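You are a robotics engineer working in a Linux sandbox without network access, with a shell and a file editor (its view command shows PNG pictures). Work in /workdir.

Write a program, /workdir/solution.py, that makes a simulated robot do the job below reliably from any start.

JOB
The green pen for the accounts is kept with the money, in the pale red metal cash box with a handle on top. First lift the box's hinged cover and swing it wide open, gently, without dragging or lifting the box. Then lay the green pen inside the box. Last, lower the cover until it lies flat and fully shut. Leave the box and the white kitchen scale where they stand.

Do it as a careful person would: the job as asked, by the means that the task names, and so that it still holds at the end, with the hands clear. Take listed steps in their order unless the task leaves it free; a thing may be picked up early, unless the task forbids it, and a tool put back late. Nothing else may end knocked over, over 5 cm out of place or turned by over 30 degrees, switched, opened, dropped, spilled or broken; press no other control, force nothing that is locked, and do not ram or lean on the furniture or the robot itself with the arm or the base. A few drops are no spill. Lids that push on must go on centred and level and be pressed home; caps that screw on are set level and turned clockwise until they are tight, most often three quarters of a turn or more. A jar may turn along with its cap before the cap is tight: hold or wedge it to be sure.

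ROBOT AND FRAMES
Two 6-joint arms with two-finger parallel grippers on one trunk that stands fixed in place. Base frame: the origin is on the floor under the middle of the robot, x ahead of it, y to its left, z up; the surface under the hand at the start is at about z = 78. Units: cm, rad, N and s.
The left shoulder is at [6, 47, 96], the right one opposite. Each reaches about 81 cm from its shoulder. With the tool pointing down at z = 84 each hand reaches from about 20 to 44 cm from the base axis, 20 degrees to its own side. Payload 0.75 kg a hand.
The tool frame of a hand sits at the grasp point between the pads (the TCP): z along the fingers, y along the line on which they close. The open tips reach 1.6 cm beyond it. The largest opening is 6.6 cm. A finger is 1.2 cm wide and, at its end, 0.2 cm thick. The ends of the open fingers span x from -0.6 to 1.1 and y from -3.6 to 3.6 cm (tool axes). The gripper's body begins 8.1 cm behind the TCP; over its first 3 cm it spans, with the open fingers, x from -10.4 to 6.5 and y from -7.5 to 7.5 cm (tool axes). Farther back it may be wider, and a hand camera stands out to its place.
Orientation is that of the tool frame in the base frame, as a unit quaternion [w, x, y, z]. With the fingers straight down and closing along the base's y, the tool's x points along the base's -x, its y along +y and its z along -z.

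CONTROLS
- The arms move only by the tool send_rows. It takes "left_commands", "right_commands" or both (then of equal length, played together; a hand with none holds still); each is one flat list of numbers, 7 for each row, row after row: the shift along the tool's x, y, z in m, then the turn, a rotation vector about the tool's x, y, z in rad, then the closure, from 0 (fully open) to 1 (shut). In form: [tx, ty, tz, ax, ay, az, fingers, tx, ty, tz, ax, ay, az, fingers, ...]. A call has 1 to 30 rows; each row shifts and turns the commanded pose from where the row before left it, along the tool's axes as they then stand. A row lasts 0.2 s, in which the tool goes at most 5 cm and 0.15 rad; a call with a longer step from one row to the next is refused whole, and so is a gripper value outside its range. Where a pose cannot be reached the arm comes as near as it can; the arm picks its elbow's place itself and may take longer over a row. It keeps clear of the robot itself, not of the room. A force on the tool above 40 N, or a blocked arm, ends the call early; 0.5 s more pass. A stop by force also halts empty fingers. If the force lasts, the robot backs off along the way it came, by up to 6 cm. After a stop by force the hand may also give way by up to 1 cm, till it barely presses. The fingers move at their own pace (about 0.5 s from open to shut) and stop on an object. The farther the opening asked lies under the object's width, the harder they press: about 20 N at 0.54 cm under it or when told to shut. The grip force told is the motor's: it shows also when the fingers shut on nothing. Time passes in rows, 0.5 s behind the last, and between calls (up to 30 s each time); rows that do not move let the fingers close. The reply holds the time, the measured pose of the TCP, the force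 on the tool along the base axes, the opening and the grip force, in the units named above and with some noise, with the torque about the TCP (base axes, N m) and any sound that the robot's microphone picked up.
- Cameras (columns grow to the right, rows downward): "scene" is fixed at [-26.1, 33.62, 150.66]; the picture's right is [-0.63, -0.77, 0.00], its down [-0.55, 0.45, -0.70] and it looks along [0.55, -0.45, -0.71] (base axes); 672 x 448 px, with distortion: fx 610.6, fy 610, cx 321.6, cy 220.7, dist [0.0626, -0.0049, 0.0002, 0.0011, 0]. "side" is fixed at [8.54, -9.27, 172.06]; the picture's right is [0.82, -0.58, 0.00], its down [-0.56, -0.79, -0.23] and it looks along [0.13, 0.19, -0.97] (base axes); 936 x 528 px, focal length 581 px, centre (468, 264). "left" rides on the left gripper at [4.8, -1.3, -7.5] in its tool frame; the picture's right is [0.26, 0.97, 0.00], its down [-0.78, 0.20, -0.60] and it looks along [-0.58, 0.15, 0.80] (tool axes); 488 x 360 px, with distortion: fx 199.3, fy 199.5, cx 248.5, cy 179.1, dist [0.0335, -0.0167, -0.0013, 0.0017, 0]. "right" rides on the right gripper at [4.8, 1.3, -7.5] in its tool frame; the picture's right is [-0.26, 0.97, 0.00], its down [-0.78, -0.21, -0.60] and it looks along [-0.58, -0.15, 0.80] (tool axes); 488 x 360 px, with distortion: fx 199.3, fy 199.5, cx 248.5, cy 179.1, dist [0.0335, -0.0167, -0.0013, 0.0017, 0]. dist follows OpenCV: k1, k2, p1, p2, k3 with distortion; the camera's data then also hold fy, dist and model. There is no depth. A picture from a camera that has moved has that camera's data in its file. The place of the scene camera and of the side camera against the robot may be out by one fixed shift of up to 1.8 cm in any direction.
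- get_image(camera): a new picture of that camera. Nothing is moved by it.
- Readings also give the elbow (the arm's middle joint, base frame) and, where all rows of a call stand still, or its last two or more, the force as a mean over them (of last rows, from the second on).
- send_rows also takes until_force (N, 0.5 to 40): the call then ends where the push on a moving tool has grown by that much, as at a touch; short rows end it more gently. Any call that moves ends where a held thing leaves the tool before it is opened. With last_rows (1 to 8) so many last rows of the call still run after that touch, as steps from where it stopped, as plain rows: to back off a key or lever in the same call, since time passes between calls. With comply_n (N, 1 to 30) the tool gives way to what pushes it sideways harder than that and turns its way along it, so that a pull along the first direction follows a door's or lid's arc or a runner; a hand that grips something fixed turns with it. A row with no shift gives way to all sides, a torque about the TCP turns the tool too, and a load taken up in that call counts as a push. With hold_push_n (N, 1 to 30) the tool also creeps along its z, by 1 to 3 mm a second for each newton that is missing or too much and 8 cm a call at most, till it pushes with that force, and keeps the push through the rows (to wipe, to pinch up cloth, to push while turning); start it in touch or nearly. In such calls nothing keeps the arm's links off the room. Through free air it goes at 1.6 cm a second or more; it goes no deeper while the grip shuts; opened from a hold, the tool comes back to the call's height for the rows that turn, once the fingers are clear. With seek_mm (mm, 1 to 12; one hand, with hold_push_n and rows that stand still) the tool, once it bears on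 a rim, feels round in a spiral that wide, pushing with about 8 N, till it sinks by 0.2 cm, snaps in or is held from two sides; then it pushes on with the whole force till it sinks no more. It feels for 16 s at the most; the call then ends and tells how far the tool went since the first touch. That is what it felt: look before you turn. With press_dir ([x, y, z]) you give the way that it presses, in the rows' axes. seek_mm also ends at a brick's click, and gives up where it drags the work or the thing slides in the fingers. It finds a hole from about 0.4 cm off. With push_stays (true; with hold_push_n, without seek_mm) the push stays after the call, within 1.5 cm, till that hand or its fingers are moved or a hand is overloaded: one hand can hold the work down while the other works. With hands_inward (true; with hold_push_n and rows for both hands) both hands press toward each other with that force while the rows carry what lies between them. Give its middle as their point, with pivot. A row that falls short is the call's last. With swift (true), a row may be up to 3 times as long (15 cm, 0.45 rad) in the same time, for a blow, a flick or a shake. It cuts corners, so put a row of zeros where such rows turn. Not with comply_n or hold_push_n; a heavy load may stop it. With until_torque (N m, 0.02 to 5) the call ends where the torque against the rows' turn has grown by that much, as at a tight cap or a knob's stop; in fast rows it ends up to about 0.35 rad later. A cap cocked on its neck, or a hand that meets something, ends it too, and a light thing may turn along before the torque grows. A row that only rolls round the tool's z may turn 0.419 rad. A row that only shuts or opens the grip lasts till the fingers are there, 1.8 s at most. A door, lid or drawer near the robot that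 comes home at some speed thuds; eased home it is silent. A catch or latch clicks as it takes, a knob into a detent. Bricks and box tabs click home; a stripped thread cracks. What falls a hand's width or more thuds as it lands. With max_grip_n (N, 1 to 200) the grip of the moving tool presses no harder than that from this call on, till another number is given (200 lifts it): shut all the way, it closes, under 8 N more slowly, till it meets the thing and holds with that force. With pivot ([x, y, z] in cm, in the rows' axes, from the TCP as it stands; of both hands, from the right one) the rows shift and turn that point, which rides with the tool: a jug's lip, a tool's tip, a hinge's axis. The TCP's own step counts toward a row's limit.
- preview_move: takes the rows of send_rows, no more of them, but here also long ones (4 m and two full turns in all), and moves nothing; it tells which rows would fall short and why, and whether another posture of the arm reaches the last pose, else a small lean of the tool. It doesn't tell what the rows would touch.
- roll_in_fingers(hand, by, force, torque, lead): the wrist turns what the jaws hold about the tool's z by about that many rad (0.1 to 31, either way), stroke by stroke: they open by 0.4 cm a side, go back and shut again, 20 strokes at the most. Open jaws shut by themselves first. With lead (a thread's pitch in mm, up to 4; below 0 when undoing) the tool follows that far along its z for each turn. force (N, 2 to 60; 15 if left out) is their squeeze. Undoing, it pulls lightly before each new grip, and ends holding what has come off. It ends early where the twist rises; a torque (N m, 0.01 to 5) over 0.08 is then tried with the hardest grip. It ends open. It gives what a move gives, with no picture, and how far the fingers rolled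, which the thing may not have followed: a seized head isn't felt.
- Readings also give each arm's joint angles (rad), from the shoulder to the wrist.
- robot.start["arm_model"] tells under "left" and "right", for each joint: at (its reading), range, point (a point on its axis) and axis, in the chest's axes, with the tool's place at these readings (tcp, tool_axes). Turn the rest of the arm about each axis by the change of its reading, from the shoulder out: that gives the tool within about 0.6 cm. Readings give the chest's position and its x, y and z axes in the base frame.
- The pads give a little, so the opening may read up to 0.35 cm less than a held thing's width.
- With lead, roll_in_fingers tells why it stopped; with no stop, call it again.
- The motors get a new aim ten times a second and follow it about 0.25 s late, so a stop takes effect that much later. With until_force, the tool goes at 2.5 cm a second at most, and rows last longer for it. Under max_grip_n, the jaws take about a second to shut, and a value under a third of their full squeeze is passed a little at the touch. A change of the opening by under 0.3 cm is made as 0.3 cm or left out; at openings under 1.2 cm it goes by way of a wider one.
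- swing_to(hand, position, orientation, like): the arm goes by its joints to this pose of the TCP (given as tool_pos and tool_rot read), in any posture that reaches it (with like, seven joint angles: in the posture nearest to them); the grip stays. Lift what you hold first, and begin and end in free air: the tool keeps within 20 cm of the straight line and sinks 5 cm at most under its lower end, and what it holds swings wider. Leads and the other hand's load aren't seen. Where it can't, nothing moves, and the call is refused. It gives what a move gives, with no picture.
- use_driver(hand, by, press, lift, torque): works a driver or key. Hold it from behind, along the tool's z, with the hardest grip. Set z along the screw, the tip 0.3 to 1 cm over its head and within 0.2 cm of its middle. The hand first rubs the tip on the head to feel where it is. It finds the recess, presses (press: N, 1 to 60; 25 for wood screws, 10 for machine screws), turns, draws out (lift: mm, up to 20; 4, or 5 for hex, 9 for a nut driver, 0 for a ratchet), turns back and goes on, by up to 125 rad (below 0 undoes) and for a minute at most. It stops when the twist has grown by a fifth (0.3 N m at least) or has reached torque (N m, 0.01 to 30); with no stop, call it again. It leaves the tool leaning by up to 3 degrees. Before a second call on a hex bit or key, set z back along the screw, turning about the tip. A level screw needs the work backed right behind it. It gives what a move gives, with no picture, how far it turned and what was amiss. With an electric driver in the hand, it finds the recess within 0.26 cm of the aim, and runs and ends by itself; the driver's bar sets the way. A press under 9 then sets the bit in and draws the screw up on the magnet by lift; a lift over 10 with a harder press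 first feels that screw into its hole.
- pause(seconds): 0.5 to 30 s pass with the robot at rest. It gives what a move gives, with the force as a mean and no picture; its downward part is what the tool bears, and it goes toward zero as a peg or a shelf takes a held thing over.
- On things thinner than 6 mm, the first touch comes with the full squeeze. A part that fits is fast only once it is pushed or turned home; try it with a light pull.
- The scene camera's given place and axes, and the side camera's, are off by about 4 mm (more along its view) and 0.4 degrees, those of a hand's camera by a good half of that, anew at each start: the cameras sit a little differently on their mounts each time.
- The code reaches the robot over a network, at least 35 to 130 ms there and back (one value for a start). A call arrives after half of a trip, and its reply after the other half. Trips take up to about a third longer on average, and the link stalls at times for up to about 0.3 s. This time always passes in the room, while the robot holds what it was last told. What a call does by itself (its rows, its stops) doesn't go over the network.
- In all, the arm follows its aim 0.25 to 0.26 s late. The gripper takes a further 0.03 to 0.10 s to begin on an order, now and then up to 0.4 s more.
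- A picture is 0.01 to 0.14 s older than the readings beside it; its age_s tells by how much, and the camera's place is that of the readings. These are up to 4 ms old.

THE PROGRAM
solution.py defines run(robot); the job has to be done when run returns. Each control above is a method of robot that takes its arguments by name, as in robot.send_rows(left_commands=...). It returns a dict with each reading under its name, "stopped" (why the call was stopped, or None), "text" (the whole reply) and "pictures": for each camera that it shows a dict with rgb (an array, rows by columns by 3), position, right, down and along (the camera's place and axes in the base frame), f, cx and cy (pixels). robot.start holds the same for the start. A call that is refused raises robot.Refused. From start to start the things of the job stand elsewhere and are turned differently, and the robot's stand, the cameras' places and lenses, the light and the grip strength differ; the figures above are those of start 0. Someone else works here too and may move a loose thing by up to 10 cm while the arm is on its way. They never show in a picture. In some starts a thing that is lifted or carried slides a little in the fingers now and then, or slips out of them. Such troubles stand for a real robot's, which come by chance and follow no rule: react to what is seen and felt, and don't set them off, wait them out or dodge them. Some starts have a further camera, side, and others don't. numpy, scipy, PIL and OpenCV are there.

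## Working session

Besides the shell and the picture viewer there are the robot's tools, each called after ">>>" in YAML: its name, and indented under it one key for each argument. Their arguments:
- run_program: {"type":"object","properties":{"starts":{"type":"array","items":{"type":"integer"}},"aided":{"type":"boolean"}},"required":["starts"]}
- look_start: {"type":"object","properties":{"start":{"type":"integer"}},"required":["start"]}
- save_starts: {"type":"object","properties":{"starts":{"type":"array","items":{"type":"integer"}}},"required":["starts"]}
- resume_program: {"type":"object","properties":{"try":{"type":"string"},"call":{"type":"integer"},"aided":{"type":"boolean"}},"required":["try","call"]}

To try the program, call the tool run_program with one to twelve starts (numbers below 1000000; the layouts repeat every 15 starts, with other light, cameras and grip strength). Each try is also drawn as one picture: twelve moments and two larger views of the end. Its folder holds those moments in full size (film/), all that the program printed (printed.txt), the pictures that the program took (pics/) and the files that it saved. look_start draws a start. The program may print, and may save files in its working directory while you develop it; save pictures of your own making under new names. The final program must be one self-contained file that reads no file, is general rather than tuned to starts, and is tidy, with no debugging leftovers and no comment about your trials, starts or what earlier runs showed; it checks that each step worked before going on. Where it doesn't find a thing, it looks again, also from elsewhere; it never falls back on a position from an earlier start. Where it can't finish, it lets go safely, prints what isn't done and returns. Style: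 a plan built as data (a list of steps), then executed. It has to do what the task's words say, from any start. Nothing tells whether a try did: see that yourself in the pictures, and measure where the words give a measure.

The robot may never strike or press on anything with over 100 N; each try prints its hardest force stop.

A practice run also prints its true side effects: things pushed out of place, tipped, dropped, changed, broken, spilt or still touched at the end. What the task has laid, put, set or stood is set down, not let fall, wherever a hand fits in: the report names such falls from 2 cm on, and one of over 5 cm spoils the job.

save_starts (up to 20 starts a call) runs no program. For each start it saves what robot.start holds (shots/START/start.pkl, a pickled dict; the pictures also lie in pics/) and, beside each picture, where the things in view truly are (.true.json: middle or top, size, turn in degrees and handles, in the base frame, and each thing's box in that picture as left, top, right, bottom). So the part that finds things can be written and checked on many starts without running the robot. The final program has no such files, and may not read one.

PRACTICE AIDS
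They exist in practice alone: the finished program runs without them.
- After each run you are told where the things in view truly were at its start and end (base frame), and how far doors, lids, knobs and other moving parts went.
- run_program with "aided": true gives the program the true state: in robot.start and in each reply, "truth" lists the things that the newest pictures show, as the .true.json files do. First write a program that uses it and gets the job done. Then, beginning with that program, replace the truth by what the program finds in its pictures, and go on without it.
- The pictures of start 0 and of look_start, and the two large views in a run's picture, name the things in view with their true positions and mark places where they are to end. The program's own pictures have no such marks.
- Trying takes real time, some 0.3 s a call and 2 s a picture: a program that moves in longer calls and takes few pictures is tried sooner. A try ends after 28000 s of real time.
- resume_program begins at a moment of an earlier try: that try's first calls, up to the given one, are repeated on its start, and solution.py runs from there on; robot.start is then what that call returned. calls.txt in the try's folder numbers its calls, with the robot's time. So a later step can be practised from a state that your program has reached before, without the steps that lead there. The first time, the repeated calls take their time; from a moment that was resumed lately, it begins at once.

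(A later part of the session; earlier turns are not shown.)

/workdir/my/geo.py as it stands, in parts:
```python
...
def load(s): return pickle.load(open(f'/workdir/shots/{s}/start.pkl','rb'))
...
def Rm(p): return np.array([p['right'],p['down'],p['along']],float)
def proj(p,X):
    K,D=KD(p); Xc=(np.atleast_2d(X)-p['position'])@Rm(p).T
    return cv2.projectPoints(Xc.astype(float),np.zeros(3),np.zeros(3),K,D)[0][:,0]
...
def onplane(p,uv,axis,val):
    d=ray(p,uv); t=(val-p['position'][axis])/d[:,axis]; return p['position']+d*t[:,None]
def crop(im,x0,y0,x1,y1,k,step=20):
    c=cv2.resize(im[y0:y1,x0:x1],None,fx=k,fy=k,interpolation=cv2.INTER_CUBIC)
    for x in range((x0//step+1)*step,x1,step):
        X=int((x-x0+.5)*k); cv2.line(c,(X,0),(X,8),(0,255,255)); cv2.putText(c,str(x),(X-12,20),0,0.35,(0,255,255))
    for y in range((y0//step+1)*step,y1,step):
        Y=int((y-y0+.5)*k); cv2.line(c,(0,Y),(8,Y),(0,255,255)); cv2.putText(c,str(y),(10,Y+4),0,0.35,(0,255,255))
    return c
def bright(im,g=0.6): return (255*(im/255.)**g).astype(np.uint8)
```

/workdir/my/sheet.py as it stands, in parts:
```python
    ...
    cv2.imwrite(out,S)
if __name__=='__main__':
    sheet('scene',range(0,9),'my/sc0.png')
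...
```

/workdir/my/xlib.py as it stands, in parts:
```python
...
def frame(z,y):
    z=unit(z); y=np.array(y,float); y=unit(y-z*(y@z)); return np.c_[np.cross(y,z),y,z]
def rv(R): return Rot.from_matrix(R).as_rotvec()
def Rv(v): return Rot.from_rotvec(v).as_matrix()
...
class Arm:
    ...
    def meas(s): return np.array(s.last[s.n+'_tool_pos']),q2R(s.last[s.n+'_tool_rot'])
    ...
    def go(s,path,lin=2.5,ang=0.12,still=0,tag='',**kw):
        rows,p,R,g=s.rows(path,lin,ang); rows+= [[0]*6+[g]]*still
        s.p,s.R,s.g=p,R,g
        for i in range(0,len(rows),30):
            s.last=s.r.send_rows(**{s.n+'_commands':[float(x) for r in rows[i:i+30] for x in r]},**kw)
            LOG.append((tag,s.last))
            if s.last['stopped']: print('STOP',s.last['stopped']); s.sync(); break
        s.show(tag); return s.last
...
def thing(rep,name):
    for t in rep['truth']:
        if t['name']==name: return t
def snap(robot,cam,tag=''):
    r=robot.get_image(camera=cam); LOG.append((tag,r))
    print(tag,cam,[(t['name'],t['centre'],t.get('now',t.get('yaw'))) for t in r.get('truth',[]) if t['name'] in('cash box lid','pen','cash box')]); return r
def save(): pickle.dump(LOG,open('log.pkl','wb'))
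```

>>> run_program:
  starts: [14]
  aided: true

```text
start 14: the program ran to its end; ended at 25 s after 26 calls; force stops 2, the hardest at 43 N; side effects: none; picture: runs/002_start14/film.png
truly, at the start (base frame, cm): cash box lid middle [33.8, 6.0, 84.7], turned to -0.0 degrees (shut 0.0, open 100.0); pen middle [27.8, -16.2, 78.5], turned -112.0 degrees; cardamom drawer middle [53.2, -11.2, 111.9], slid to 0.0 (shut 0.0, open 11.3); coriander drawer middle [53.2, -11.2, 102.4], slid to 0.0 (shut 0.0, open 11.3); curry powder drawer middle [53.2, 13.4, 111.9], slid to 0.0 (shut 0.0, open 11.3); cardamom packet middle [55.0, -11.2, 110.4], turned -90.0 degrees; turmeric drawer middle [53.2, 13.4, 102.4], slid to 0.0 (shut 0.0, open 11.3); dried anchovies drawer middle [53.2, -11.2, 121.4], slid to 0.0 (shut 0.0, open 11.3); fenugreek drawer middle [53.2, -23.5, 111.9], slid to 0.0 (shut 0.0, open 11.3); cloves drawer middle [53.2, 1.1, 111.9], slid to 0.0 (shut 0.0, open 11.3); curry powder packet middle [55.0, 13.4, 110.4], turned -90.0 degrees; pepper drawer middle [53.2, -23.5, 102.4], slid to 0.0 (shut 0.0, open 11.3); cumin drawer middle [53.2, 1.1, 102.4], slid to 0.0 (shut 0.0, open 11.3); salt drawer middle [53.2, 13.4, 121.4], slid to 0.0 (shut 0.0, open 11.3); fenugreek packet middle [55.0, -23.5, 110.4], turned -90.0 degrees; cloves packet middle [55.0, 1.1, 110.4], turned -90.0 degrees
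truly, at the end (base frame, cm): cash box lid middle [33.8, 6.0, 84.7], turned to -0.0 degrees (shut 0.0, open 100.0); pen middle [27.8, -16.2, 78.5], turned -112.0 degrees; cash box middle [33.9, 6.0, 81.0], turned -90.0 degrees; cumin drawer middle [53.2, 1.1, 102.4], slid to 0.0 (shut 0.0, open 11.3); turmeric drawer middle [53.2, 13.4, 102.4], slid to 0.0 (shut 0.0, open 11.3); cloves drawer middle [53.2, 1.1, 111.9], slid to 0.0 (shut 0.0, open 11.3); curry powder drawer middle [53.2, 13.4, 111.9], slid to 0.0 (shut 0.0, open 11.3); cloves packet middle [55.0, 1.1, 110.4], turned -90.0 degrees; curry powder packet middle [55.0, 13.4, 110.4], turned -90.0 degrees; coriander drawer middle [53.2, -11.2, 102.4], slid to 0.0 (shut 0.0, open 11.3); coconut jam can middle [47.0, 30.2, 84.0], turned -81.0 degrees; cardamom drawer middle [53.2, -11.2, 111.9], slid to 0.0 (shut 0.0, open 11.3); cardamom packet middle [55.0, -11.2, 110.4], turned -90.0 degrees; kitchen scale middle [43.9, -17.0, 78.9], turned -90.0 degrees; sugar drawer middle [53.2, 1.1, 121.4], slid to 0.0 (shut 0.0, open 11.3); salt drawer middle [53.2, 13.4, 121.4], slid to 0.0 (shut 0.0, open 11.3)
truly, parts that move: cash box lid turns from 0 (shut) to 100 (open) degrees: -0 at the start, -0 to -0 on the way, -0 at the end; cardamom drawer slides from 0 (shut) to 113 (open) mm: 0 at the start, 0 to 0 on the way, 0 at the end; coriander drawer slides from 0 (shut) to 113 (open) mm: 0 at the start, 0 to 0 on the way, 0 at the end; curry powder drawer slides from 0 (shut) to 113 (open) mm: 0 at the start, 0 to 0 on the way, 0 at the end; turmeric drawer slides from 0 (shut) to 113 (open) mm: 0 at the start, 0 to 0 on the way, 0 at the end; dried anchovies drawer slides from 0 (shut) to 113 (open) mm: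 0 at the start, 0 to 0 on the way, 0 at the end; fenugreek drawer slides from 0 (shut) to 113 (open) mm: 0 at the start, 0 to 0 on the way, 0 at the end; cloves drawer slides from 0 (shut) to 113 (open) mm: 0 at the start, 0 to 0 on the way, 0 at the end
8.35] err [-0.24  0.26  1.41] rot [1.21 0.21 0.13] F [0.8, 7.4, 6.1] w 4.02 0.0 q [ 1.27  0.79  0.    0.92 -0.33  1.32 -0.23] lid [-0.0]
 right [('cash box lid', [33.8, 6.0, 84.7], -0.0), ('pen', [27.8, -16.2, 78.5], -112.0), ('cash box', [33.9, 6.0, 81.0], -90.0)]
 scene [('cash box lid', [33.8, 6.0, 84.7], -0.0), ('pen', [27.8, -16.2, 78.5], -112.0), ('cash box', [33.9, 6.0, 81.0], -90.0)]
grip t=16.1 right cmd [29.13  6.   88.35] err [-0.11  0.19  1.03] rot [ 0.78 -0.03  0.22] F [-2.0, -5.7, 2.4] w 0.0 12.1 q [ 1.27  0.8   0.    0.93 -0.34  1.31 -0.23] lid [-0.0]
 right [('cash box lid', [33.8, 6.0, 84.7], -0.0), ('pen', [27.8, -16.2, 78.5], -112.0), ('cash box', [33.9, 6.0, 81.0], -90.0)]
arc15 t=18.1 right cmd [30.63  6.   91.28] err [-0.24  0.02  0.93] rot [0.68 0.05 0.37] F [-11.3, -29.8, -5.5] w 0.0 12.1 q [ 1.25  0.8   0.    0.83 -0.33  1.4  -0.29] lid [-0.0]
 scene [('cash box lid', [33.8, 6.0, 84.7], -0.0), ('pen', [27.8, -16.2, 78.5], -112.0), ('cash box', [33.9, 6.0, 81.0], -90.0)]
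arc30 t=20.2 right cmd [32.84  6.   93.72] err [-0.31 -0.21  0.89] rot [0.77 0.12 0.3 ] F [-12.4, -31.6, -6.2] w 0.0 11.9 q [ 1.21  0.83  0.    0.69 -0.32  1.49 -0.36] lid [-0.0]
 scene [('cash box lid', [33.8, 6.0, 84.7], -0.0), ('pen', [27.8, -16.2, 78.5], -112.0), ('cash box', [33.9, 6.0, 81.0], -90.0)]
arc45 t=22.3 right cmd [35.61  6.   95.5 ] err [-0.31  0.1   0.99] rot [0.85 0.22 0.31] F [-6.7, -14.7, -0.9] w 0.0 12.0 q [ 1.17  1.01  0.    0.28 -0.31  1.69 -0.47] lid [-0.0]
 scene [('cash box lid', [33.8, 6.0, 84.7], -0.0), ('pen', [27.8, -16.2, 78.5], -112.0), ('cash box', [33.9, 6.0, 81.0], -90.0)]
 right [('cash box lid', [33.8, 6.0, 84.7], -0.0), ('pen', [27.8, -16.2, 78.5], -112.0), ('cash box', [33.9, 6.0, 81.0], -90.0)]
release t=24.2 right cmd [35.61  6.   95.5 ] err [-0.24  0.05  0.95] rot [0.85 0.22 0.31] F [-5.8, -10.4, -1.0] w 3.31 0.0 q [ 1.17  1.02  0.    0.26 -0.31  1.7  -0.47] lid [-0.0]
 scene [('cash box lid', [33.8, 6.0, 84.7], -0.0), ('pen', [27.8, -16.2, 78.5], -112.0), ('cash box', [33.9, 6.0, 81.0], -90.0)]
back t=25.1 right cmd [ 33.56   6.   101.14] err [ 1.72 -0.18 -4.67] rot [0.16 0.62 0.03] F [-0.1, -0.9, -1.5] w 3.31 0.0 q [ 1.17  1.02  0.    0.26 -0.31  1.71 -0.47] lid [-0.0]
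 scene [('cash box lid', [33.8, 6.0, 84.7], -0.0), ('pen', [27.8, -16.2, 78.5], -112.0), ('cash box', [33.9, 6.0, 81.0], -90.0)]
 right [('cash box lid', [33.8, 6.0, 84.7], -0.0), ('pen', [27.8, -16.2, 78.5], -112.0), ('cash box', [33.9, 6.0, 81.0], -90.0)]
```

```bash
cd /workdir; ls runs/002_start14 runs/002_start14/*/ | head -70 | tr '\n' ' '; head -c 5000 runs/002_start14/printed.txt; cat runs/002_start14/calls.txt | cut -c1-200
```

```text
runs/002_start14: calls.txt film film.png log.pkl pics printed.txt solution.py  runs/002_start14/film/: 00_0s.png 01_7s.png 02_8s.png 03_12s.png 04_18s.png 05_18s.png 06_18s.png 07_20s.png 08_22s.png 09_24s.png 10_25s.png 11_25s.png  runs/002_start14/pics/: 000_left.json 000_left.png 000_right.json 000_right.png 000_scene.json 000_scene.png 000_side.json 000_side.png 007_right.json 007_right.png 008_scene.json 008_scene.png 010_right.json 010_right.png 012_right.json 012_right.png 013_scene.json 013_scene.png 015_right.json 015_right.png 018_scene.json 018_scene.png 020_scene.json 020_scene.png 022_scene.json 022_scene.png 023_right.json 023_right.png 025_scene.json 025_scene.png 027_scene.json 027_scene.png 028_right.json 028_right.png STOP stopped in row 7 (left hand): the force on the tool passed its limit at 43 N (the readings are from after the stop); the commanded pose is now the measured one
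park t=1.9 left cmd [ 23.88  22.61 110.96] err [0. 0. 0.] rot [0. 0. 0.] F [-5.7, 7.0, -7.7] w 6.59 0.1 q [ 0.93 -0.17  0.    1.59  0.01  1.74  0.76] lid [-0.0]
time: 1.9
left_tool_pos: [23.88, 22.61, 110.96]
left_tool_rot: [-0.009, 0.086, 0.996, 0.004]
left_wrist_force: [-5.7, 7.0, -7.7]
left_torque: [0.7, 0.4, -0.39]
left_gripper_width: 6.59
left_finger_force: 0.1
left_joint angles: [0.932, -0.166, 0.0, 1.59, 0.01, 1.737, 0.759]
left_elbow: [6.61, 46.2, 126.6]
right_tool_pos: [26.49, -11.79, 110.03]
right_tool_rot: [-0.004, 0.0, 1.0, -0.003]
right_wrist_force: [1.2, 4.1, 2.6]
right_torque: [-0.25, 0.11, -0.01]
right_gripper_width: 6.59
right_finger_force: 0.0
right_joint angles: [1.042, 0.187, 0.0, 1.196, 0.003, 1.768, 1.042]
right_elbow: [11.8, -37.09, 124.41]
left joints allow a turn about the tool's z of: [3.84, -2.269]
chest position: [-0.01, 0.01, 95.99]
chest axes: [[1.0, 0.0001, 0.0], [-0.0001, 1.0, 0.0001], [0.0, -0.0001, 1.0]]
stops so far: 1, the hardest at 43 N
stopped in row 7 (left hand): the force on the tool passed its limit at 43 N (the readings are from after the stop); the commanded pose is now the measured one
dict_keys(['stopped', 'text', 'time', 'left_tool_pos', 'left_tool_rot', 'left_wrist_force', 'left_torque', 'left_gripper_width', 'left_finger_force', 'left_joint angles', 'left_elbow', 'right_tool_pos', 'right_tool_rot', 'right_wrist_force', 'right_torque', 'right_gripper_width', 'right_finger_force', 'right_joint angles', 'right_elbow', "left joints allow a turn about the tool's z of", 'chest position', 'chest axes', 'stops so far', 'stopped in row 7 (left hand)', 'truth', 'pictures']) dict_keys([])
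still t=2.9 right cmd [ 26.47 -11.83 110.04] err [ 0.02  0.03 -0.02] rot [0. 0. 0.] F [2.8, 4.5, 4.4] w 6.59 0.0 q [1.04 0.19 0.   1.2  0.   1.77 1.04] lid [-0.0]
still t=3.9 right cmd [ 26.47 -11.83 110.04] err [ 0.02  0.03 -0.02] rot [0. 0. 0.] F [2.9, 4.0, 3.2] w 6.59 0.1 q [1.04 0.19 0.   1.2  0.   1.77 1.04] lid [-0.0]
{'stopped': None, 'text': 'every row is in reach', 'every row is in reach': '', 'truth': [{'name': 'cash box lid', 'centre': [33.8, 6.0, 84.7], 'handles': [[29.4, 6.0, 87.6]], 'moves': 'turns', 'axis': [0.0, 1.0, 0.0], 'pivot': [41.0, 6.0, 84.1], 'now': -0.0, 'shut_open': [0.0, 100.0]}, {'name': 'pen', 'centre': [27.8, -16.2, 78.5], 'size': [14.2, 1.2, 1.0], 'yaw': -112.0, 'tilt': 0, 'foot_top_z': [78.0, 79.0]}, {'name': 'cardamom drawer', 'centre': [53.2, -11.2, 111.9], 'handles': [[45.4, -11.2, 111.4]], 'moves': 'slides', 'axis': [-1.0, 0.0, 0.0], 'now': 0.0, 'shut_open': [0.0, 11.3]}, {'name': 'coriander drawer', 'centre': [53.2, -11.2, 102.4], 'handles': [[45.4, -11.2, 101.9]], 'moves': 'slides', 'axis': [-1.0, 0.0, 0.0], 'now': 0.0, 'shut_open': [0.0, 11.3]}, {'name': 'cardamom packet', 'centre': [55.0, -11.2, 110.4], 'size': [7.0, 9.0, 2.4], 'yaw': -90.0, 'tilt': 0, 'foot_top_z': [109.2, 111.6]}, {'name': 'dried anchovies drawer', 'centre': [53.2, -11.2, 121.4], 'handles': [[45.4, -11.2, 120.9]], 'moves': 'slides', 'axis': [-1.0, 0.0, 0.0], 'now': 0.0, 'shut_open': [0.0, 11.3]}, {'name': 'fenugreek drawer', 'centre': [53.2, -23.5, 111.9], 'handles': [[45.4, -23.5, 111.4]], 'moves': 'slides', 'axis': [-1.0, 0.0, 0.0], 'now': 0.0, 'shut_open': [0.0, 11.3]}, {'name': 'cloves drawer', 'centre': [53.2, 1.1, 111.9], 'handles': [[45.4, 1.1, 111.4]], 'moves': 'slides', 'axis': [-1.0, 0.0, 0.0], 'now': 0.0, 'shut_open': [0.0, 11.3]}, {'name': 'pepper drawer',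 'centre': [53.2, -23.5, 102.4], 'handles': [[45.4, -23.5, 101.9]], 'moves': 'slides', 'axis': [-1.0, 0.0, 0.0], 'now': 0.0, 'shut_open': [0.0, 11.3]}, {'name': 'cumin drawer', 'centre': [53.2, 1.1, 102.4], 'handles': [[45.4, 1.1, 101.9]], 'moves': 'slides', 'axis': [-1.0, 0.0, 0.0], 'now': 0.0, 'shut_open': [0.0, 11.3]}, {'name': 'curry powder drawer', 'centre': [53.2, 13.4, 111.9], 'handles': [[45.4, 13.4, 111.4]], 'moves': 'slides', 'axis': [-1.0, 0.0, 0.0], 'now': 0.0, 'shut_open': [0.0, 11.3]}, {'name': 'fenugreek packet', 'centre': [55.0, -23.5, 110.4], 'size': [7.0, 9.0, 2.4], 'yaw': -90.0, 'tilt': 0, 'foot_top_z': [109.2, 111.6]}, {'name': 'cloves packet', 'centre': [55.0, 1.1, 110.4], 'size': [7.0, 9.0, 2.4], 'yaw': -90.0, 'tilt': 0, 'foot_top_z': [109.2, 111.6]}, {'name': 'peanuts drawer', 'centre': [53.2, -23.5, 121.4], 'handles': [[45.4, -23.5, 120.9]], 'moves': 'slides', 'axis': [-1.0, 0.0, 0.0], 'now': 0.0, 'shut_open': [0.0, 11.3]}, {'name': 'sugar drawer', 'centre': [53.2, 1.1, 121.4], 'handles': [[45.4, 1.1, 120.9]], 'moves': 'slides', 'axis': [-1.0, 0.0, 0.0], 'now': 0.0, 'shut_open': [0.0, 11.3]}, {'name': 'turmeric drawer', 'centre': [53.2, 13.4, 102.4], 'handles': [[45.4, 13.4, 101.9]], 'moves': 'slides', 'axis': [-1.0, 0.0, 0.0], 'now': 0.0, 'shut_open': [0.0, 11.3]}], 'pictures': {}}
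STOP stopped in row 15 (right hand): the force1 1.9 s send_rows
2 2.9 s send_rows
3 3.9 s send_rows
4 4.0 s preview_move
5 7.5 s send_rows
6 7.6 s get_image
7 7.6 s get_image
8 9.6 s send_rows
9 9.7 s get_image
10 11.7 s send_rows
11 11.8 s get_image
12 11.8 s get_image
13 16.1 s send_rows
14 16.1 s get_image
15 18.1 s send_rows
16 18.2 s get_image
17 20.2 s send_rows
18 20.3 s get_image
19 22.3 s send_rows
20 22.3 s get_image
21 22.4 s get_image
22 24.2 s send_rows
23 24.3 s get_image
24 25.1 s send_rows
25 25.2 s get_image
26 25.2 s get_image
```

View /workdir/runs/002_start14/film.png

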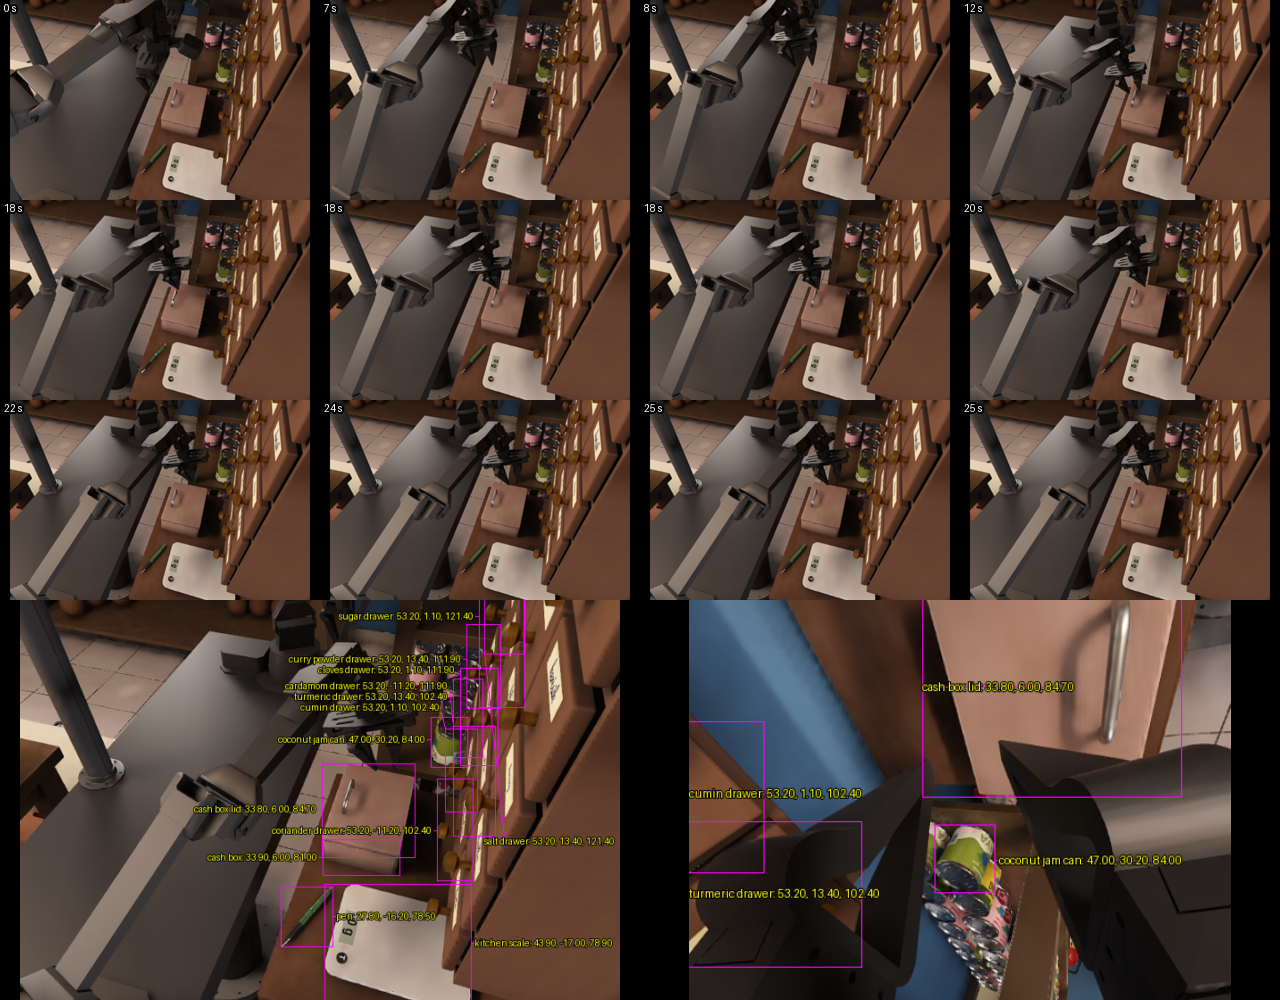

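```bash
cd /workdir; grep -E "^(STOP|over|near|at )" runs/002_start14/printed.txt | cut -c1-260; cat > my/tile.py <<'E'
import sys,cv2,numpy as np
def tile(files,out='/workdir/my/t.png',cols=3,h=400,g=0.7):
    ims=[]
    for f in files:
        im=cv2.imread(f) if isinstance(f,str) else f
        im=(255*(im/255.)**g).astype(np.uint8)
        im=cv2.resize(im,None,fx=h/im.shape[0],fy=h/im.shape[0],interpolation=cv2.INTER_CUBIC)
        if isinstance(f,str): cv2.putText(im,f.split('/')[-1],(5,18),0,0.5,(0,255,255),1)
        ims.append(im)
    w=max(i.shape[1] for i in ims); rows=(len(ims)+cols-1)//cols
    S=np.zeros((rows*h,min(cols,len(ims))*w,3),np.uint8)
    for k,i in enumerate(ims): S[k//cols*h:k//cols*h+i.shape[0],k%cols*w:k%cols*w+i.shape[1]]=i
    cv2.imwrite(out,S)
if __name__=='__main__': tile(sys.argv[3:],cols=int(sys.argv[1]),h=int(sys.argv[2]))
E
cd runs/002_start14/pics; python3 /workdir/my/tile.py 3 400 007_right.png 010_right.png 012_right.png 015_right.png 013_scene.png 000_side.png
```

```text
STOP stopped in row 7 (left hand): the force on the tool passed its limit at 43 N (the readings are from after the stop); the commanded pose is now the measured one
STOP stopped in row 15 (right hand): the force on the tool passed its limit at 40 N (the readings are from after the stop) (hand on the other arm); the commanded pose is now the measured one
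over t=7.5 right cmd [ 24.89   4.32 103.48] err [0. 0. 0.] rot [0. 0. 0.] F [5.8, 20.4, 9.2] w 6.59 0.0 q [ 1.34  0.73  0.    0.57 -0.34  1.78 -0.16] lid [-0.0]
near t=9.6 right cmd [27.69  6.   92.3 ] err [0.02 0.26 1.39] rot [ 1.15 -0.04  0.04] F [1.7, 6.8, 6.2] w 4.02 0.0 q [ 1.3   0.76  0.    0.85 -0.33  1.42 -0.24] lid [-0.0]
at t=11.7 right cmd [29.13  6.   88.35] err [-0.24  0.26  1.41] rot [1.21 0.21 0.13] F [0.8, 7.4, 6.1] w 4.02 0.0 q [ 1.27  0.79  0.    0.92 -0.33  1.32 -0.23] lid [-0.0]
```

View /workdir/my/t.png

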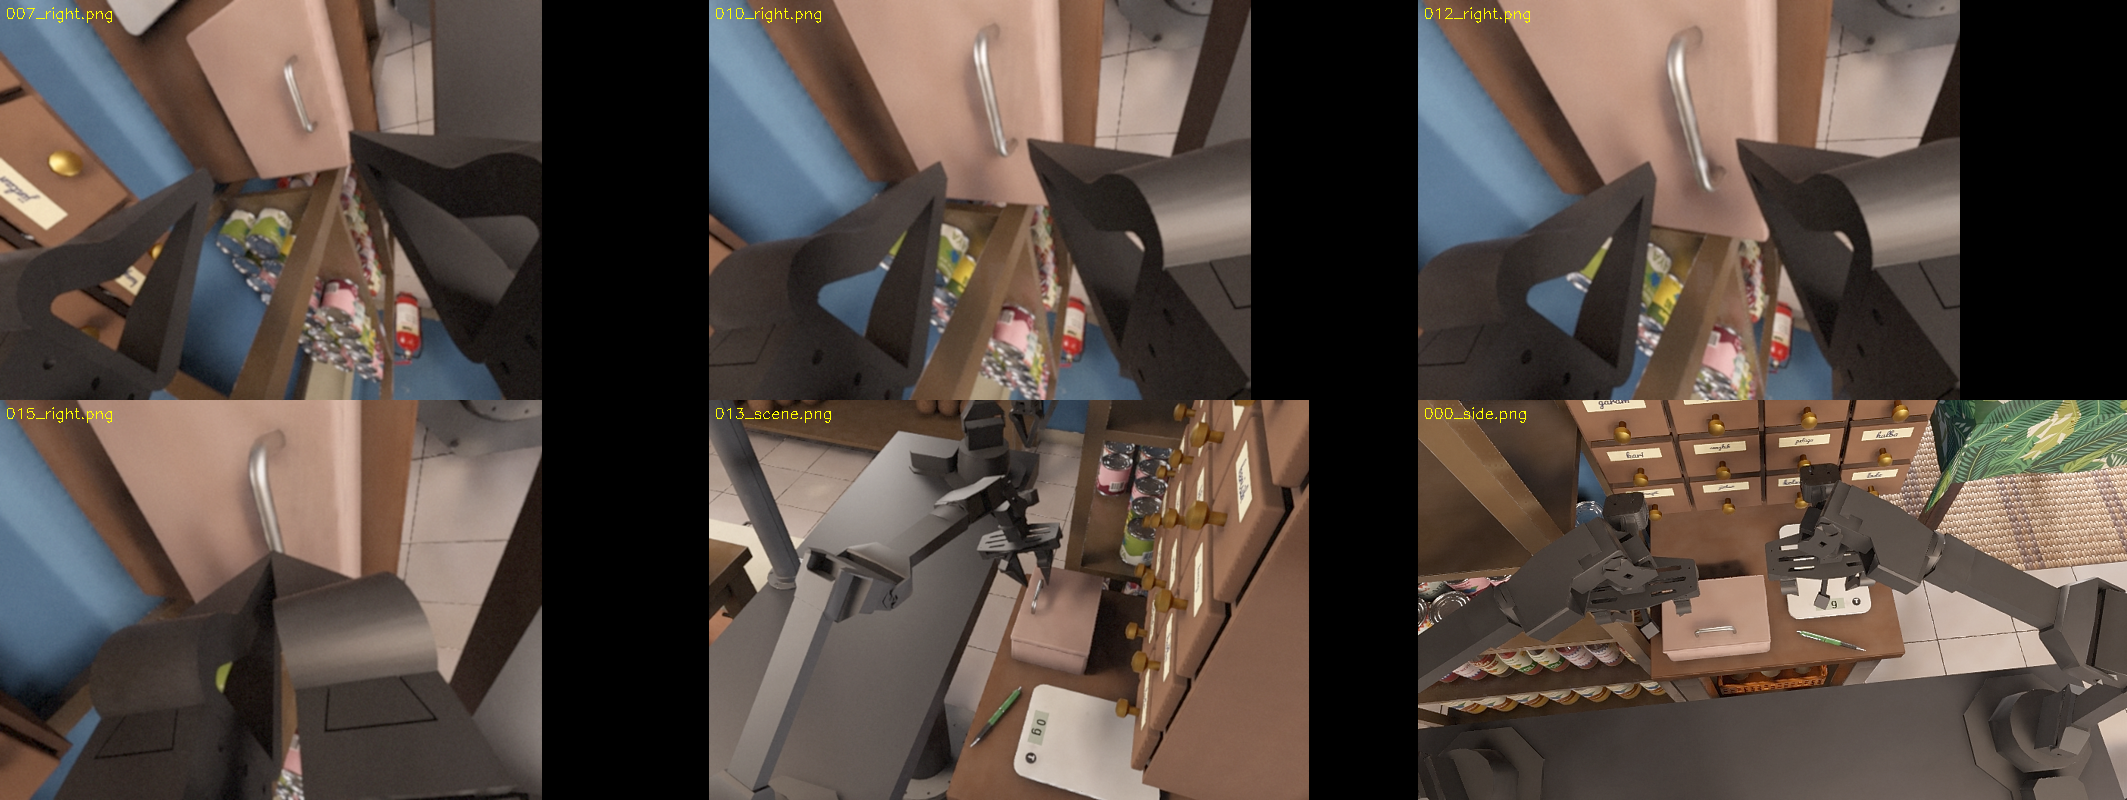

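```bash
cd /workdir; python3 - <<'E'
import sys; sys.path.insert(0,'/workdir/my')
from geo import *
a=bright(load(8)['pictures']['scene']['rgb'][:,:,::-1]); b=bright(load(3)['pictures']['scene']['rgb'][:,:,::-1])
A=crop(a,200,0,672,448,1.9);B=crop(b,140,0,600,448,1.9)
cv2.imwrite('/workdir/my/t.png',np.hstack([A,B]))
E
```

```text
(no output)
```

View /workdir/my/t.png

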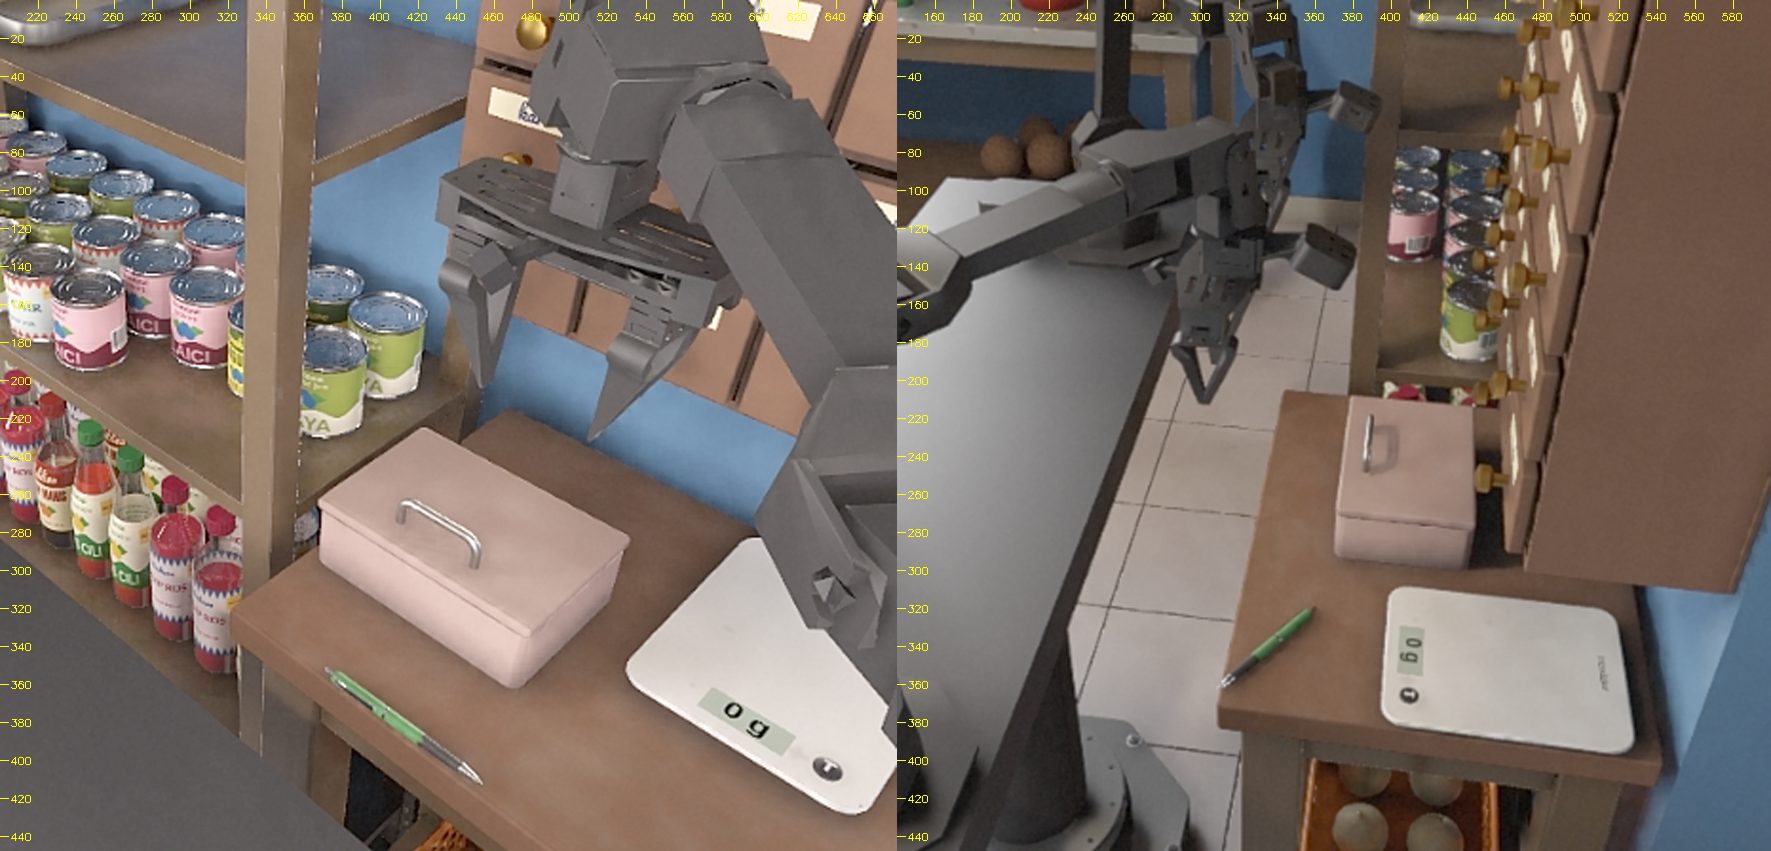

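```bash
cd /workdir; python3 - <<'E'
import sys; sys.path.insert(0,'/workdir/my')
from geo import *
from scipy.optimize import least_squares
from scipy.spatial.transform import Rotation as Rot
np.set_printoptions(precision=1,suppress=True)
def cal(p,P,U):
    p=dict(p);p0=p['position'].copy();R0=Rm(p)
    def f(d):
        p['position']=p0+d[:3]; R=R0@Rot.from_rotvec(d[3:]).as_matrix(); p['right'],p['down'],p['along']=R
        return np.r_[(proj(p,np.array(P))-U).ravel(),d[3:]/0.005,d[:3]/1.2]
    r=least_squares(f,np.zeros(6)); print(r.x,f(r.x)[:-6]); return p
p8=cal(load(8)['pictures']['scene'],[[37.7,3.9,85.3],[52.1,3.9,85.3],[52.1,-16.5,85.3],[37.7,-16.5,85.3],[40.5,-6.3,87.6],[29.5,-12.1,78.5],[50.4,-1.5,111.4]],[[367,262],[422,224],[532,283],[478,333],[432,274],[412,381],[480,16]])
print('post',onplane(p8,[[328,268],[345,272],[357,270]],2,80), 'table',onplane(p8,[[322,321],[470,215]],2,78),'scale',onplane(p8,[[530,350],[650,428]],2,79.8))
print('cab bottom',[onplane(p8,[[505,175],[600,221]],0,x) for x in (52.5,53.5)])
p3=cal(load(3)['pictures']['scene'],[[42.7,10.1,85.3],[57.1,10.1,85.3],[57.1,-10.3,85.3],[42.7,-10.3,85.3],[45.5,-0.1,87.6],[37.8,-23.5,78.5],[55.4,-23.4,101.9],[55.4,-11.1,101.9]],[[378,208],[443,212],[444,271],[371,264],[387,229],[335,341],[449,251],[449,206]])
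print('table',onplane(p3,[[308,371],[543,400],[343,206]],2,78),'scale',onplane(p3,[[395,345],[523,355],[455,388],[455,314]],2,79.8))
for y in (-29.6,-30.5,-31.5): print('cab',onplane(p3,[[460,290],[470,300],[582,312]],1,y))
print('post',onplane(p3,[[380,194],[392,195]],2,80))
for z in (86,88,90): print(onplane(p3,[[289,140],[190,375]],2,z))
E
```

```text
[  7.2   4.7 -10.6  -0.    0.   -0. ] [-13.7 -11.3  -1.3 -14.8  19.1  -7.3   8.9   0.2  -1.5 -10.2  -8.3   9.6
  -4.   27.2]
post [[37.3  8.1 80. ]
 [38.4  5.9 80. ]
 [40.   5.  80. ]] table [[30.8  2.6 78. ]
 [66.   3.4 78. ]] scale [[ 44.4 -19.2  79.8]
 [ 43.7 -33.1  79.8]]
cab bottom [array([[ 52.5,  -7.5,  95.9],
       [ 52.5, -19.6,  95.1]]), array([[ 53.5,  -7. ,  95.3],
       [ 53.5, -19.3,  94.5]])]
[ 0.5 -1.   1.  -0.   0.   0. ] [-0.7 -1.9  0.7 -0.3  1.4  3.4 -1.2  3.   1.1 -2.   0.7 -1.7 -0.1 -0.4
 -1.6 -0.4]
table [[ 33.8 -31.   78. ]
 [ 73.5 -31.   78. ]
 [ 34.2  19.1  78. ]] scale [[ 48.6 -24.4  79.8]
 [ 70.9 -23.3  79.8]
 [ 58.9 -32.3  79.8]
 [ 59.5 -15.1  79.8]]
cab [[ 57.2 -29.6  99.5]
 [ 59.  -29.6  97.6]
 [ 75.2 -29.6  97.6]]
cab [[ 57.1 -30.5 100.3]
 [ 58.8 -30.5  98.5]
 [ 74.8 -30.5  98.4]]
cab [[ 56.9 -31.5 101.2]
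 [ 58.6 -31.5  99.4]
 [ 74.4 -31.5  99.4]]
post [[42.8 22.5 80. ]
 [45.7 22.5 80. ]]
[[ 18.4  34.7  86. ]
 [ 16.7 -40.8  86. ]]
[[ 19.1  31.2  88. ]
 [ 17.4 -42.3  88. ]]
[[ 19.8  27.8  90. ]
 [ 18.2 -43.8  90. ]]
```

```bash
cd /workdir; cat >> my/xlib.py <<'E'
def settle(A,p,R,n=3,tol=0.15,tag='settle',**kw):
    for i in range(n):
        m,Rm=A.meas(); e=np.array(p)-m; er=rv(R@Rm.T)
        if np.linalg.norm(e)<tol and np.linalg.norm(er)<0.02: break
        A.go([(A.p+e,Rv(er)@A.R)],lin=1,tag=tag,**kw)
def park(L):
    if L.p[1]<40: L.go([([12,L.p[1],max(L.p[2],112)],L.R),([0,28,114],Rv([0,0,-0.8])@L.R)],tag='park')
def Rt(t,lean=0):
    t=np.radians(t); R=frame([np.sin(t),0,-np.cos(t)],[-np.cos(t),0,-np.sin(t)])
    return R@Rv([0,-np.radians(lean),0])
E
cat > my/e1.py <<'E'
def run(robot):
    L=Arm(robot,'left');A=Arm(robot,'right')
    lid=thing(robot.start,'cash box lid'); H=np.array(lid['handles'][0]); P=np.array(lid['pivot'])
    park(L)
    R=Rt(20,25); print(R)
    A.go([(H-R[:,2]*16,R)],tag='over',still=2)
    snap(robot,'right')
    A.go([(H-R[:,2]*5,R,0.4)],tag='near',still=2); settle(A,H-R[:,2]*5,R)
    snap(robot,'right')
    A.go([(A.p+R[:,2]*4.8,A.R)],lin=1,tag='at',still=2)
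    snap(robot,'right')
    A.go([(A.p,A.R,1)],tag='grip',still=5,max_grip_n=8)
    snap(robot,'right')
    m,_=A.meas(); off=A.p-m; d=H-P; off=A.p-H
    def arc(t): return P+Rv([0,np.radians(t),0])@d+off
    R=A.R
    for t0 in (0,15,30):
        A.go([(arc(t),Rv([0,np.radians(max(0,t-20)*0.5),0])@R) for t in np.arange(t0+3,t0+16,3)],tag=f'arc{t0+15}',still=2)
        snap(robot,'scene')
    snap(robot,'right')
    A.go([(A.p,A.R,0.7)],tag='release',still=4)
    snap(robot,'scene')
    A.go([(A.p-A.R[:,2]*6,A.R)],tag='back',still=4)
    snap(robot,'scene');snap(robot,'right')
    save()
E
cat my/xlib.py my/e1.py > solution.py
```

```text
(no output)
```

>>> run_program:
  starts: [14]
  aided: true

```text
start 14: the program ran to its end; ended at 27 s after 22 calls; force stops 0; side effects: none; picture: runs/003_start14/film.png
truly, at the start (base frame, cm): cash box lid middle [33.8, 6.0, 84.7], turned to -0.0 degrees (shut 0.0, open 100.0); pen middle [27.8, -16.2, 78.5], turned -112.0 degrees; cardamom drawer middle [53.2, -11.2, 111.9], slid to 0.0 (shut 0.0, open 11.3); coriander drawer middle [53.2, -11.2, 102.4], slid to 0.0 (shut 0.0, open 11.3); curry powder drawer middle [53.2, 13.4, 111.9], slid to 0.0 (shut 0.0, open 11.3); cardamom packet middle [55.0, -11.2, 110.4], turned -90.0 degrees; turmeric drawer middle [53.2, 13.4, 102.4], slid to 0.0 (shut 0.0, open 11.3); dried anchovies drawer middle [53.2, -11.2, 121.4], slid to 0.0 (shut 0.0, open 11.3); fenugreek drawer middle [53.2, -23.5, 111.9], slid to 0.0 (shut 0.0, open 11.3); cloves drawer middle [53.2, 1.1, 111.9], slid to 0.0 (shut 0.0, open 11.3); curry powder packet middle [55.0, 13.4, 110.4], turned -90.0 degrees; pepper drawer middle [53.2, -23.5, 102.4], slid to 0.0 (shut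 0.0, open 11.3); cumin drawer middle [53.2, 1.1, 102.4], slid to 0.0 (shut 0.0, open 11.3); salt drawer middle [53.2, 13.4, 121.4], slid to 0.0 (shut 0.0, open 11.3); fenugreek packet middle [55.0, -23.5, 110.4], turned -90.0 degrees; cloves packet middle [55.0, 1.1, 110.4], turned -90.0 degrees
truly, at the end (base frame, cm): cash box lid middle [34.0, 5.8, 84.7], turned to -0.0 degrees (shut 0.0, open 100.0); pen middle [27.8, -16.2, 78.5], turned -112.0 degrees; cash box middle [34.1, 5.8, 81.0], turned -89.0 degrees; cumin drawer middle [53.2, 1.1, 102.4], slid to 0.0 (shut 0.0, open 11.3); turmeric drawer middle [53.2, 13.4, 102.4], slid to 0.0 (shut 0.0, open 11.3); cloves drawer middle [53.2, 1.1, 111.9], slid to 0.0 (shut 0.0, open 11.3); cloves packet middle [55.0, 1.1, 110.4], turned -90.0 degrees; coriander drawer middle [53.2, -11.2, 102.4], slid to 0.0 (shut 0.0, open 11.3); curry powder drawer middle [53.2, 13.4, 111.9], slid to 0.0 (shut 0.0, open 11.3); curry powder packet middle [55.0, 13.4, 110.4], turned -90.0 degrees; cardamom drawer middle [53.2, -11.2, 111.9], slid to 0.0 (shut 0.0, open 11.3); cardamom packet middle [55.0, -11.2, 110.4], turned -90.0 degrees; sugar drawer middle [53.2, 1.1, 121.4], slid to 0.0 (shut 0.0, open 11.3); kitchen scale middle [43.9, -17.0, 78.9], turned -90.0 degrees; salt drawer middle [53.2, 13.4, 121.4], slid to 0.0 (shut 0.0, open 11.3); coconut jam can middle [47.0, 30.2, 84.0], turned -81.0 degrees
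truly, parts that move: cash box lid turns from 0 (shut) to 100 (open) degrees: -0 at the start, -0 to 39.2 on the way, -0 at the end; cardamom drawer slides from 0 (shut) to 113 (open) mm: 0 at the start, 0 to 0 on the way, 0 at the end; coriander drawer slides from 0 (shut) to 113 (open) mm: 0 at the start, 0 to 0 on the way, 0 at the end; curry powder drawer slides from 0 (shut) to 113 (open) mm: 0 at the start, 0 to 0 on the way, 0 at the end; turmeric drawer slides from 0 (shut) to 113 (open) mm: 0 at the start, 0 to 0 on the way, 0 at the end; dried anchovies drawer slides from 0 (shut) to 113 (open) mm: 0 at the start, 0 to 0 on the way, 0 at the end; fenugreek drawer slides from 0 (shut) to 113 (open) mm: 0 at the start, 0 to 0 on the way, 0 at the end; cloves drawer slides from 0 (shut) to 113 (open) mm: 0 at the start, 0 to 0 on the way, 0 at the end
pen', [27.8, -16.2, 78.5], -112.0), ('cash box', [33.9, 6.0, 81.0], -90.0)]
at t=12.3 right cmd [29.58  6.24 87.65] err [-0.11 -0.1   0.19] rot [-0.41 -0.23  0.02] F [-7.8, -17.5, 2.3] w 4.02 0.0 q [ 1.2   0.56  0.    1.46 -0.25  0.6  -0.27] lid [-0.0]
 right [('cash box lid', [33.8, 6.0, 84.7], -0.0), ('pen', [27.8, -16.2, 78.5], -112.0), ('cash box', [33.9, 6.0, 81.0], -90.0)]
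grip t=16.6 right cmd [29.58  6.24 87.65] err [ 0.4  -0.08  0.35] rot [ 0.03 -0.07 -0.21] F [-2.2, -9.8, 3.2] w 0.78 17.0 q [ 1.19  0.56  0.    1.46 -0.24  0.59 -0.28] lid [-0.0]
 right [('cash box lid', [33.7, 6.0, 84.7], -0.0), ('pen', [27.8, -16.2, 78.5], -112.0), ('cash box', [33.8, 6.0, 81.0], -90.0)]
arc15 t=18.6 right cmd [30.88  6.24 90.53] err [-0.67 -0.09 -1.55] rot [-1.49  1.06  0.12] F [-6.4, -10.8, -6.9] w 0.78 17.2 q [ 1.18  0.56  0.    1.41 -0.19  0.67 -0.34] lid [4.8]
 scene [('cash box lid', [33.8, 6.0, 85.3], 4.8), ('pen', [27.8, -16.2, 78.5], -112.0), ('cash box', [33.8, 6.0, 81.0], -90.0)]
arc30 t=20.7 right cmd [32.88  6.24 92.98] err [-0.54  0.08 -0.64] rot [-0.52  0.34  0.26] F [-7.7, -12.8, -5.6] w 0.78 16.9 q [ 1.12  0.57  0.    1.28 -0.03  0.8  -0.49] lid [22.8]
 scene [('cash box lid', [34.8, 6.0, 87.5], 22.8), ('pen', [27.8, -16.2, 78.5], -112.0), ('cash box', [34.2, 6.0, 81.0], -90.0)]
arc45 t=22.8 right cmd [35.45  6.24 94.83] err [-0.72  0.08  0.07] rot [-0.14  0.23  0.13] F [-15.7, -21.5, -5.0] w 0.78 17.4 q [ 1.04  0.62  0.    1.08  0.14  1.   -0.61] lid [39.1]
 scene [('cash box lid', [36.0, 5.9, 89.1], 39.2), ('pen', [27.8, -16.2, 78.5], -112.0), ('cash box', [34.1, 5.8, 81.0], -89.0)]
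 right [('cash box lid', [36.0, 5.9, 89.1], 39.2), ('pen', [27.8, -16.2, 78.5], -112.0), ('cash box', [34.1, 5.8, 81.0], -89.0)]
release t=24.7 right cmd [35.45  6.24 94.83] err [-0.52  0.04  0.16] rot [0.   0.29 0.57] F [-11.4, -14.9, -2.2] w 2.03 1.3 q [ 1.03  0.63  0.    1.07  0.15  1.   -0.62] lid [37.2]
 scene [('cash box lid', [35.8, 5.9, 89.0], 37.2), ('pen', [27.8, -16.2, 78.5], -112.0), ('cash box', [34.1, 5.8, 81.0], -89.0)]
back t=26.8 right cmd [ 34.75   3.69 100.21] err [ 0.07  0.15 -1.53] rot [-1.31  1.04  0.15] F [12.9, 22.4, 2.4] w 1.99 0.1 q [ 1.01  0.54  0.    1.09  0.14  1.1  -0.62] lid [-0.0]
 scene [('cash box lid', [34.0, 5.8, 84.7], -0.0), ('pen', [27.8, -16.2, 78.5], -112.0), ('cash box', [34.1, 5.8, 81.0], -89.0)]
 right [('cash box lid', [34.0, 5.8, 84.7], -0.0), ('pen', [27.8, -16.2, 78.5], -112.0), ('cash box', [34.1, 5.8, 81.0], -89.0)]
```

```bash
cd /workdir/runs/003_start14; python3 -c "
import pickle
for t,r in pickle.load(open('log.pkl','rb')):
    x=[l for l in r['text'].split('\n') if not l.startswith(('left','right','chest','time'))]
    if x: print(t,x)
" | cut -c1-250; ls pics/*.png | tr '\n' ' '; cd pics; python3 - <<'E'
import sys,glob,cv2; sys.path.insert(0,'/workdir/my')
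from tile import tile
r=sorted(glob.glob('*_right.png')); s=sorted(glob.glob('*_scene.png'))
tile([r[1],r[2],r[4],r[5],cv2.imread(s[3])[100:330,230:540],cv2.imread(s[2])[100:330,230:540]],cols=3,h=430)
E
```

```text
 ['taken']
 ['taken']
 ['taken']
 ['taken']
 ['taken']
 ['taken']
 ['taken']
 ['taken']
 ['taken']
back ['heard: thud']
 ['taken']
 ['taken']
pics/000_left.png pics/000_right.png pics/000_scene.png pics/000_side.png pics/004_right.png pics/007_right.png pics/009_right.png pics/012_right.png pics/014_scene.png pics/016_scene.png pics/018_scene.png pics/019_right.png pics/021_scene.png pics/023_scene.png pics/024_right.png 
```

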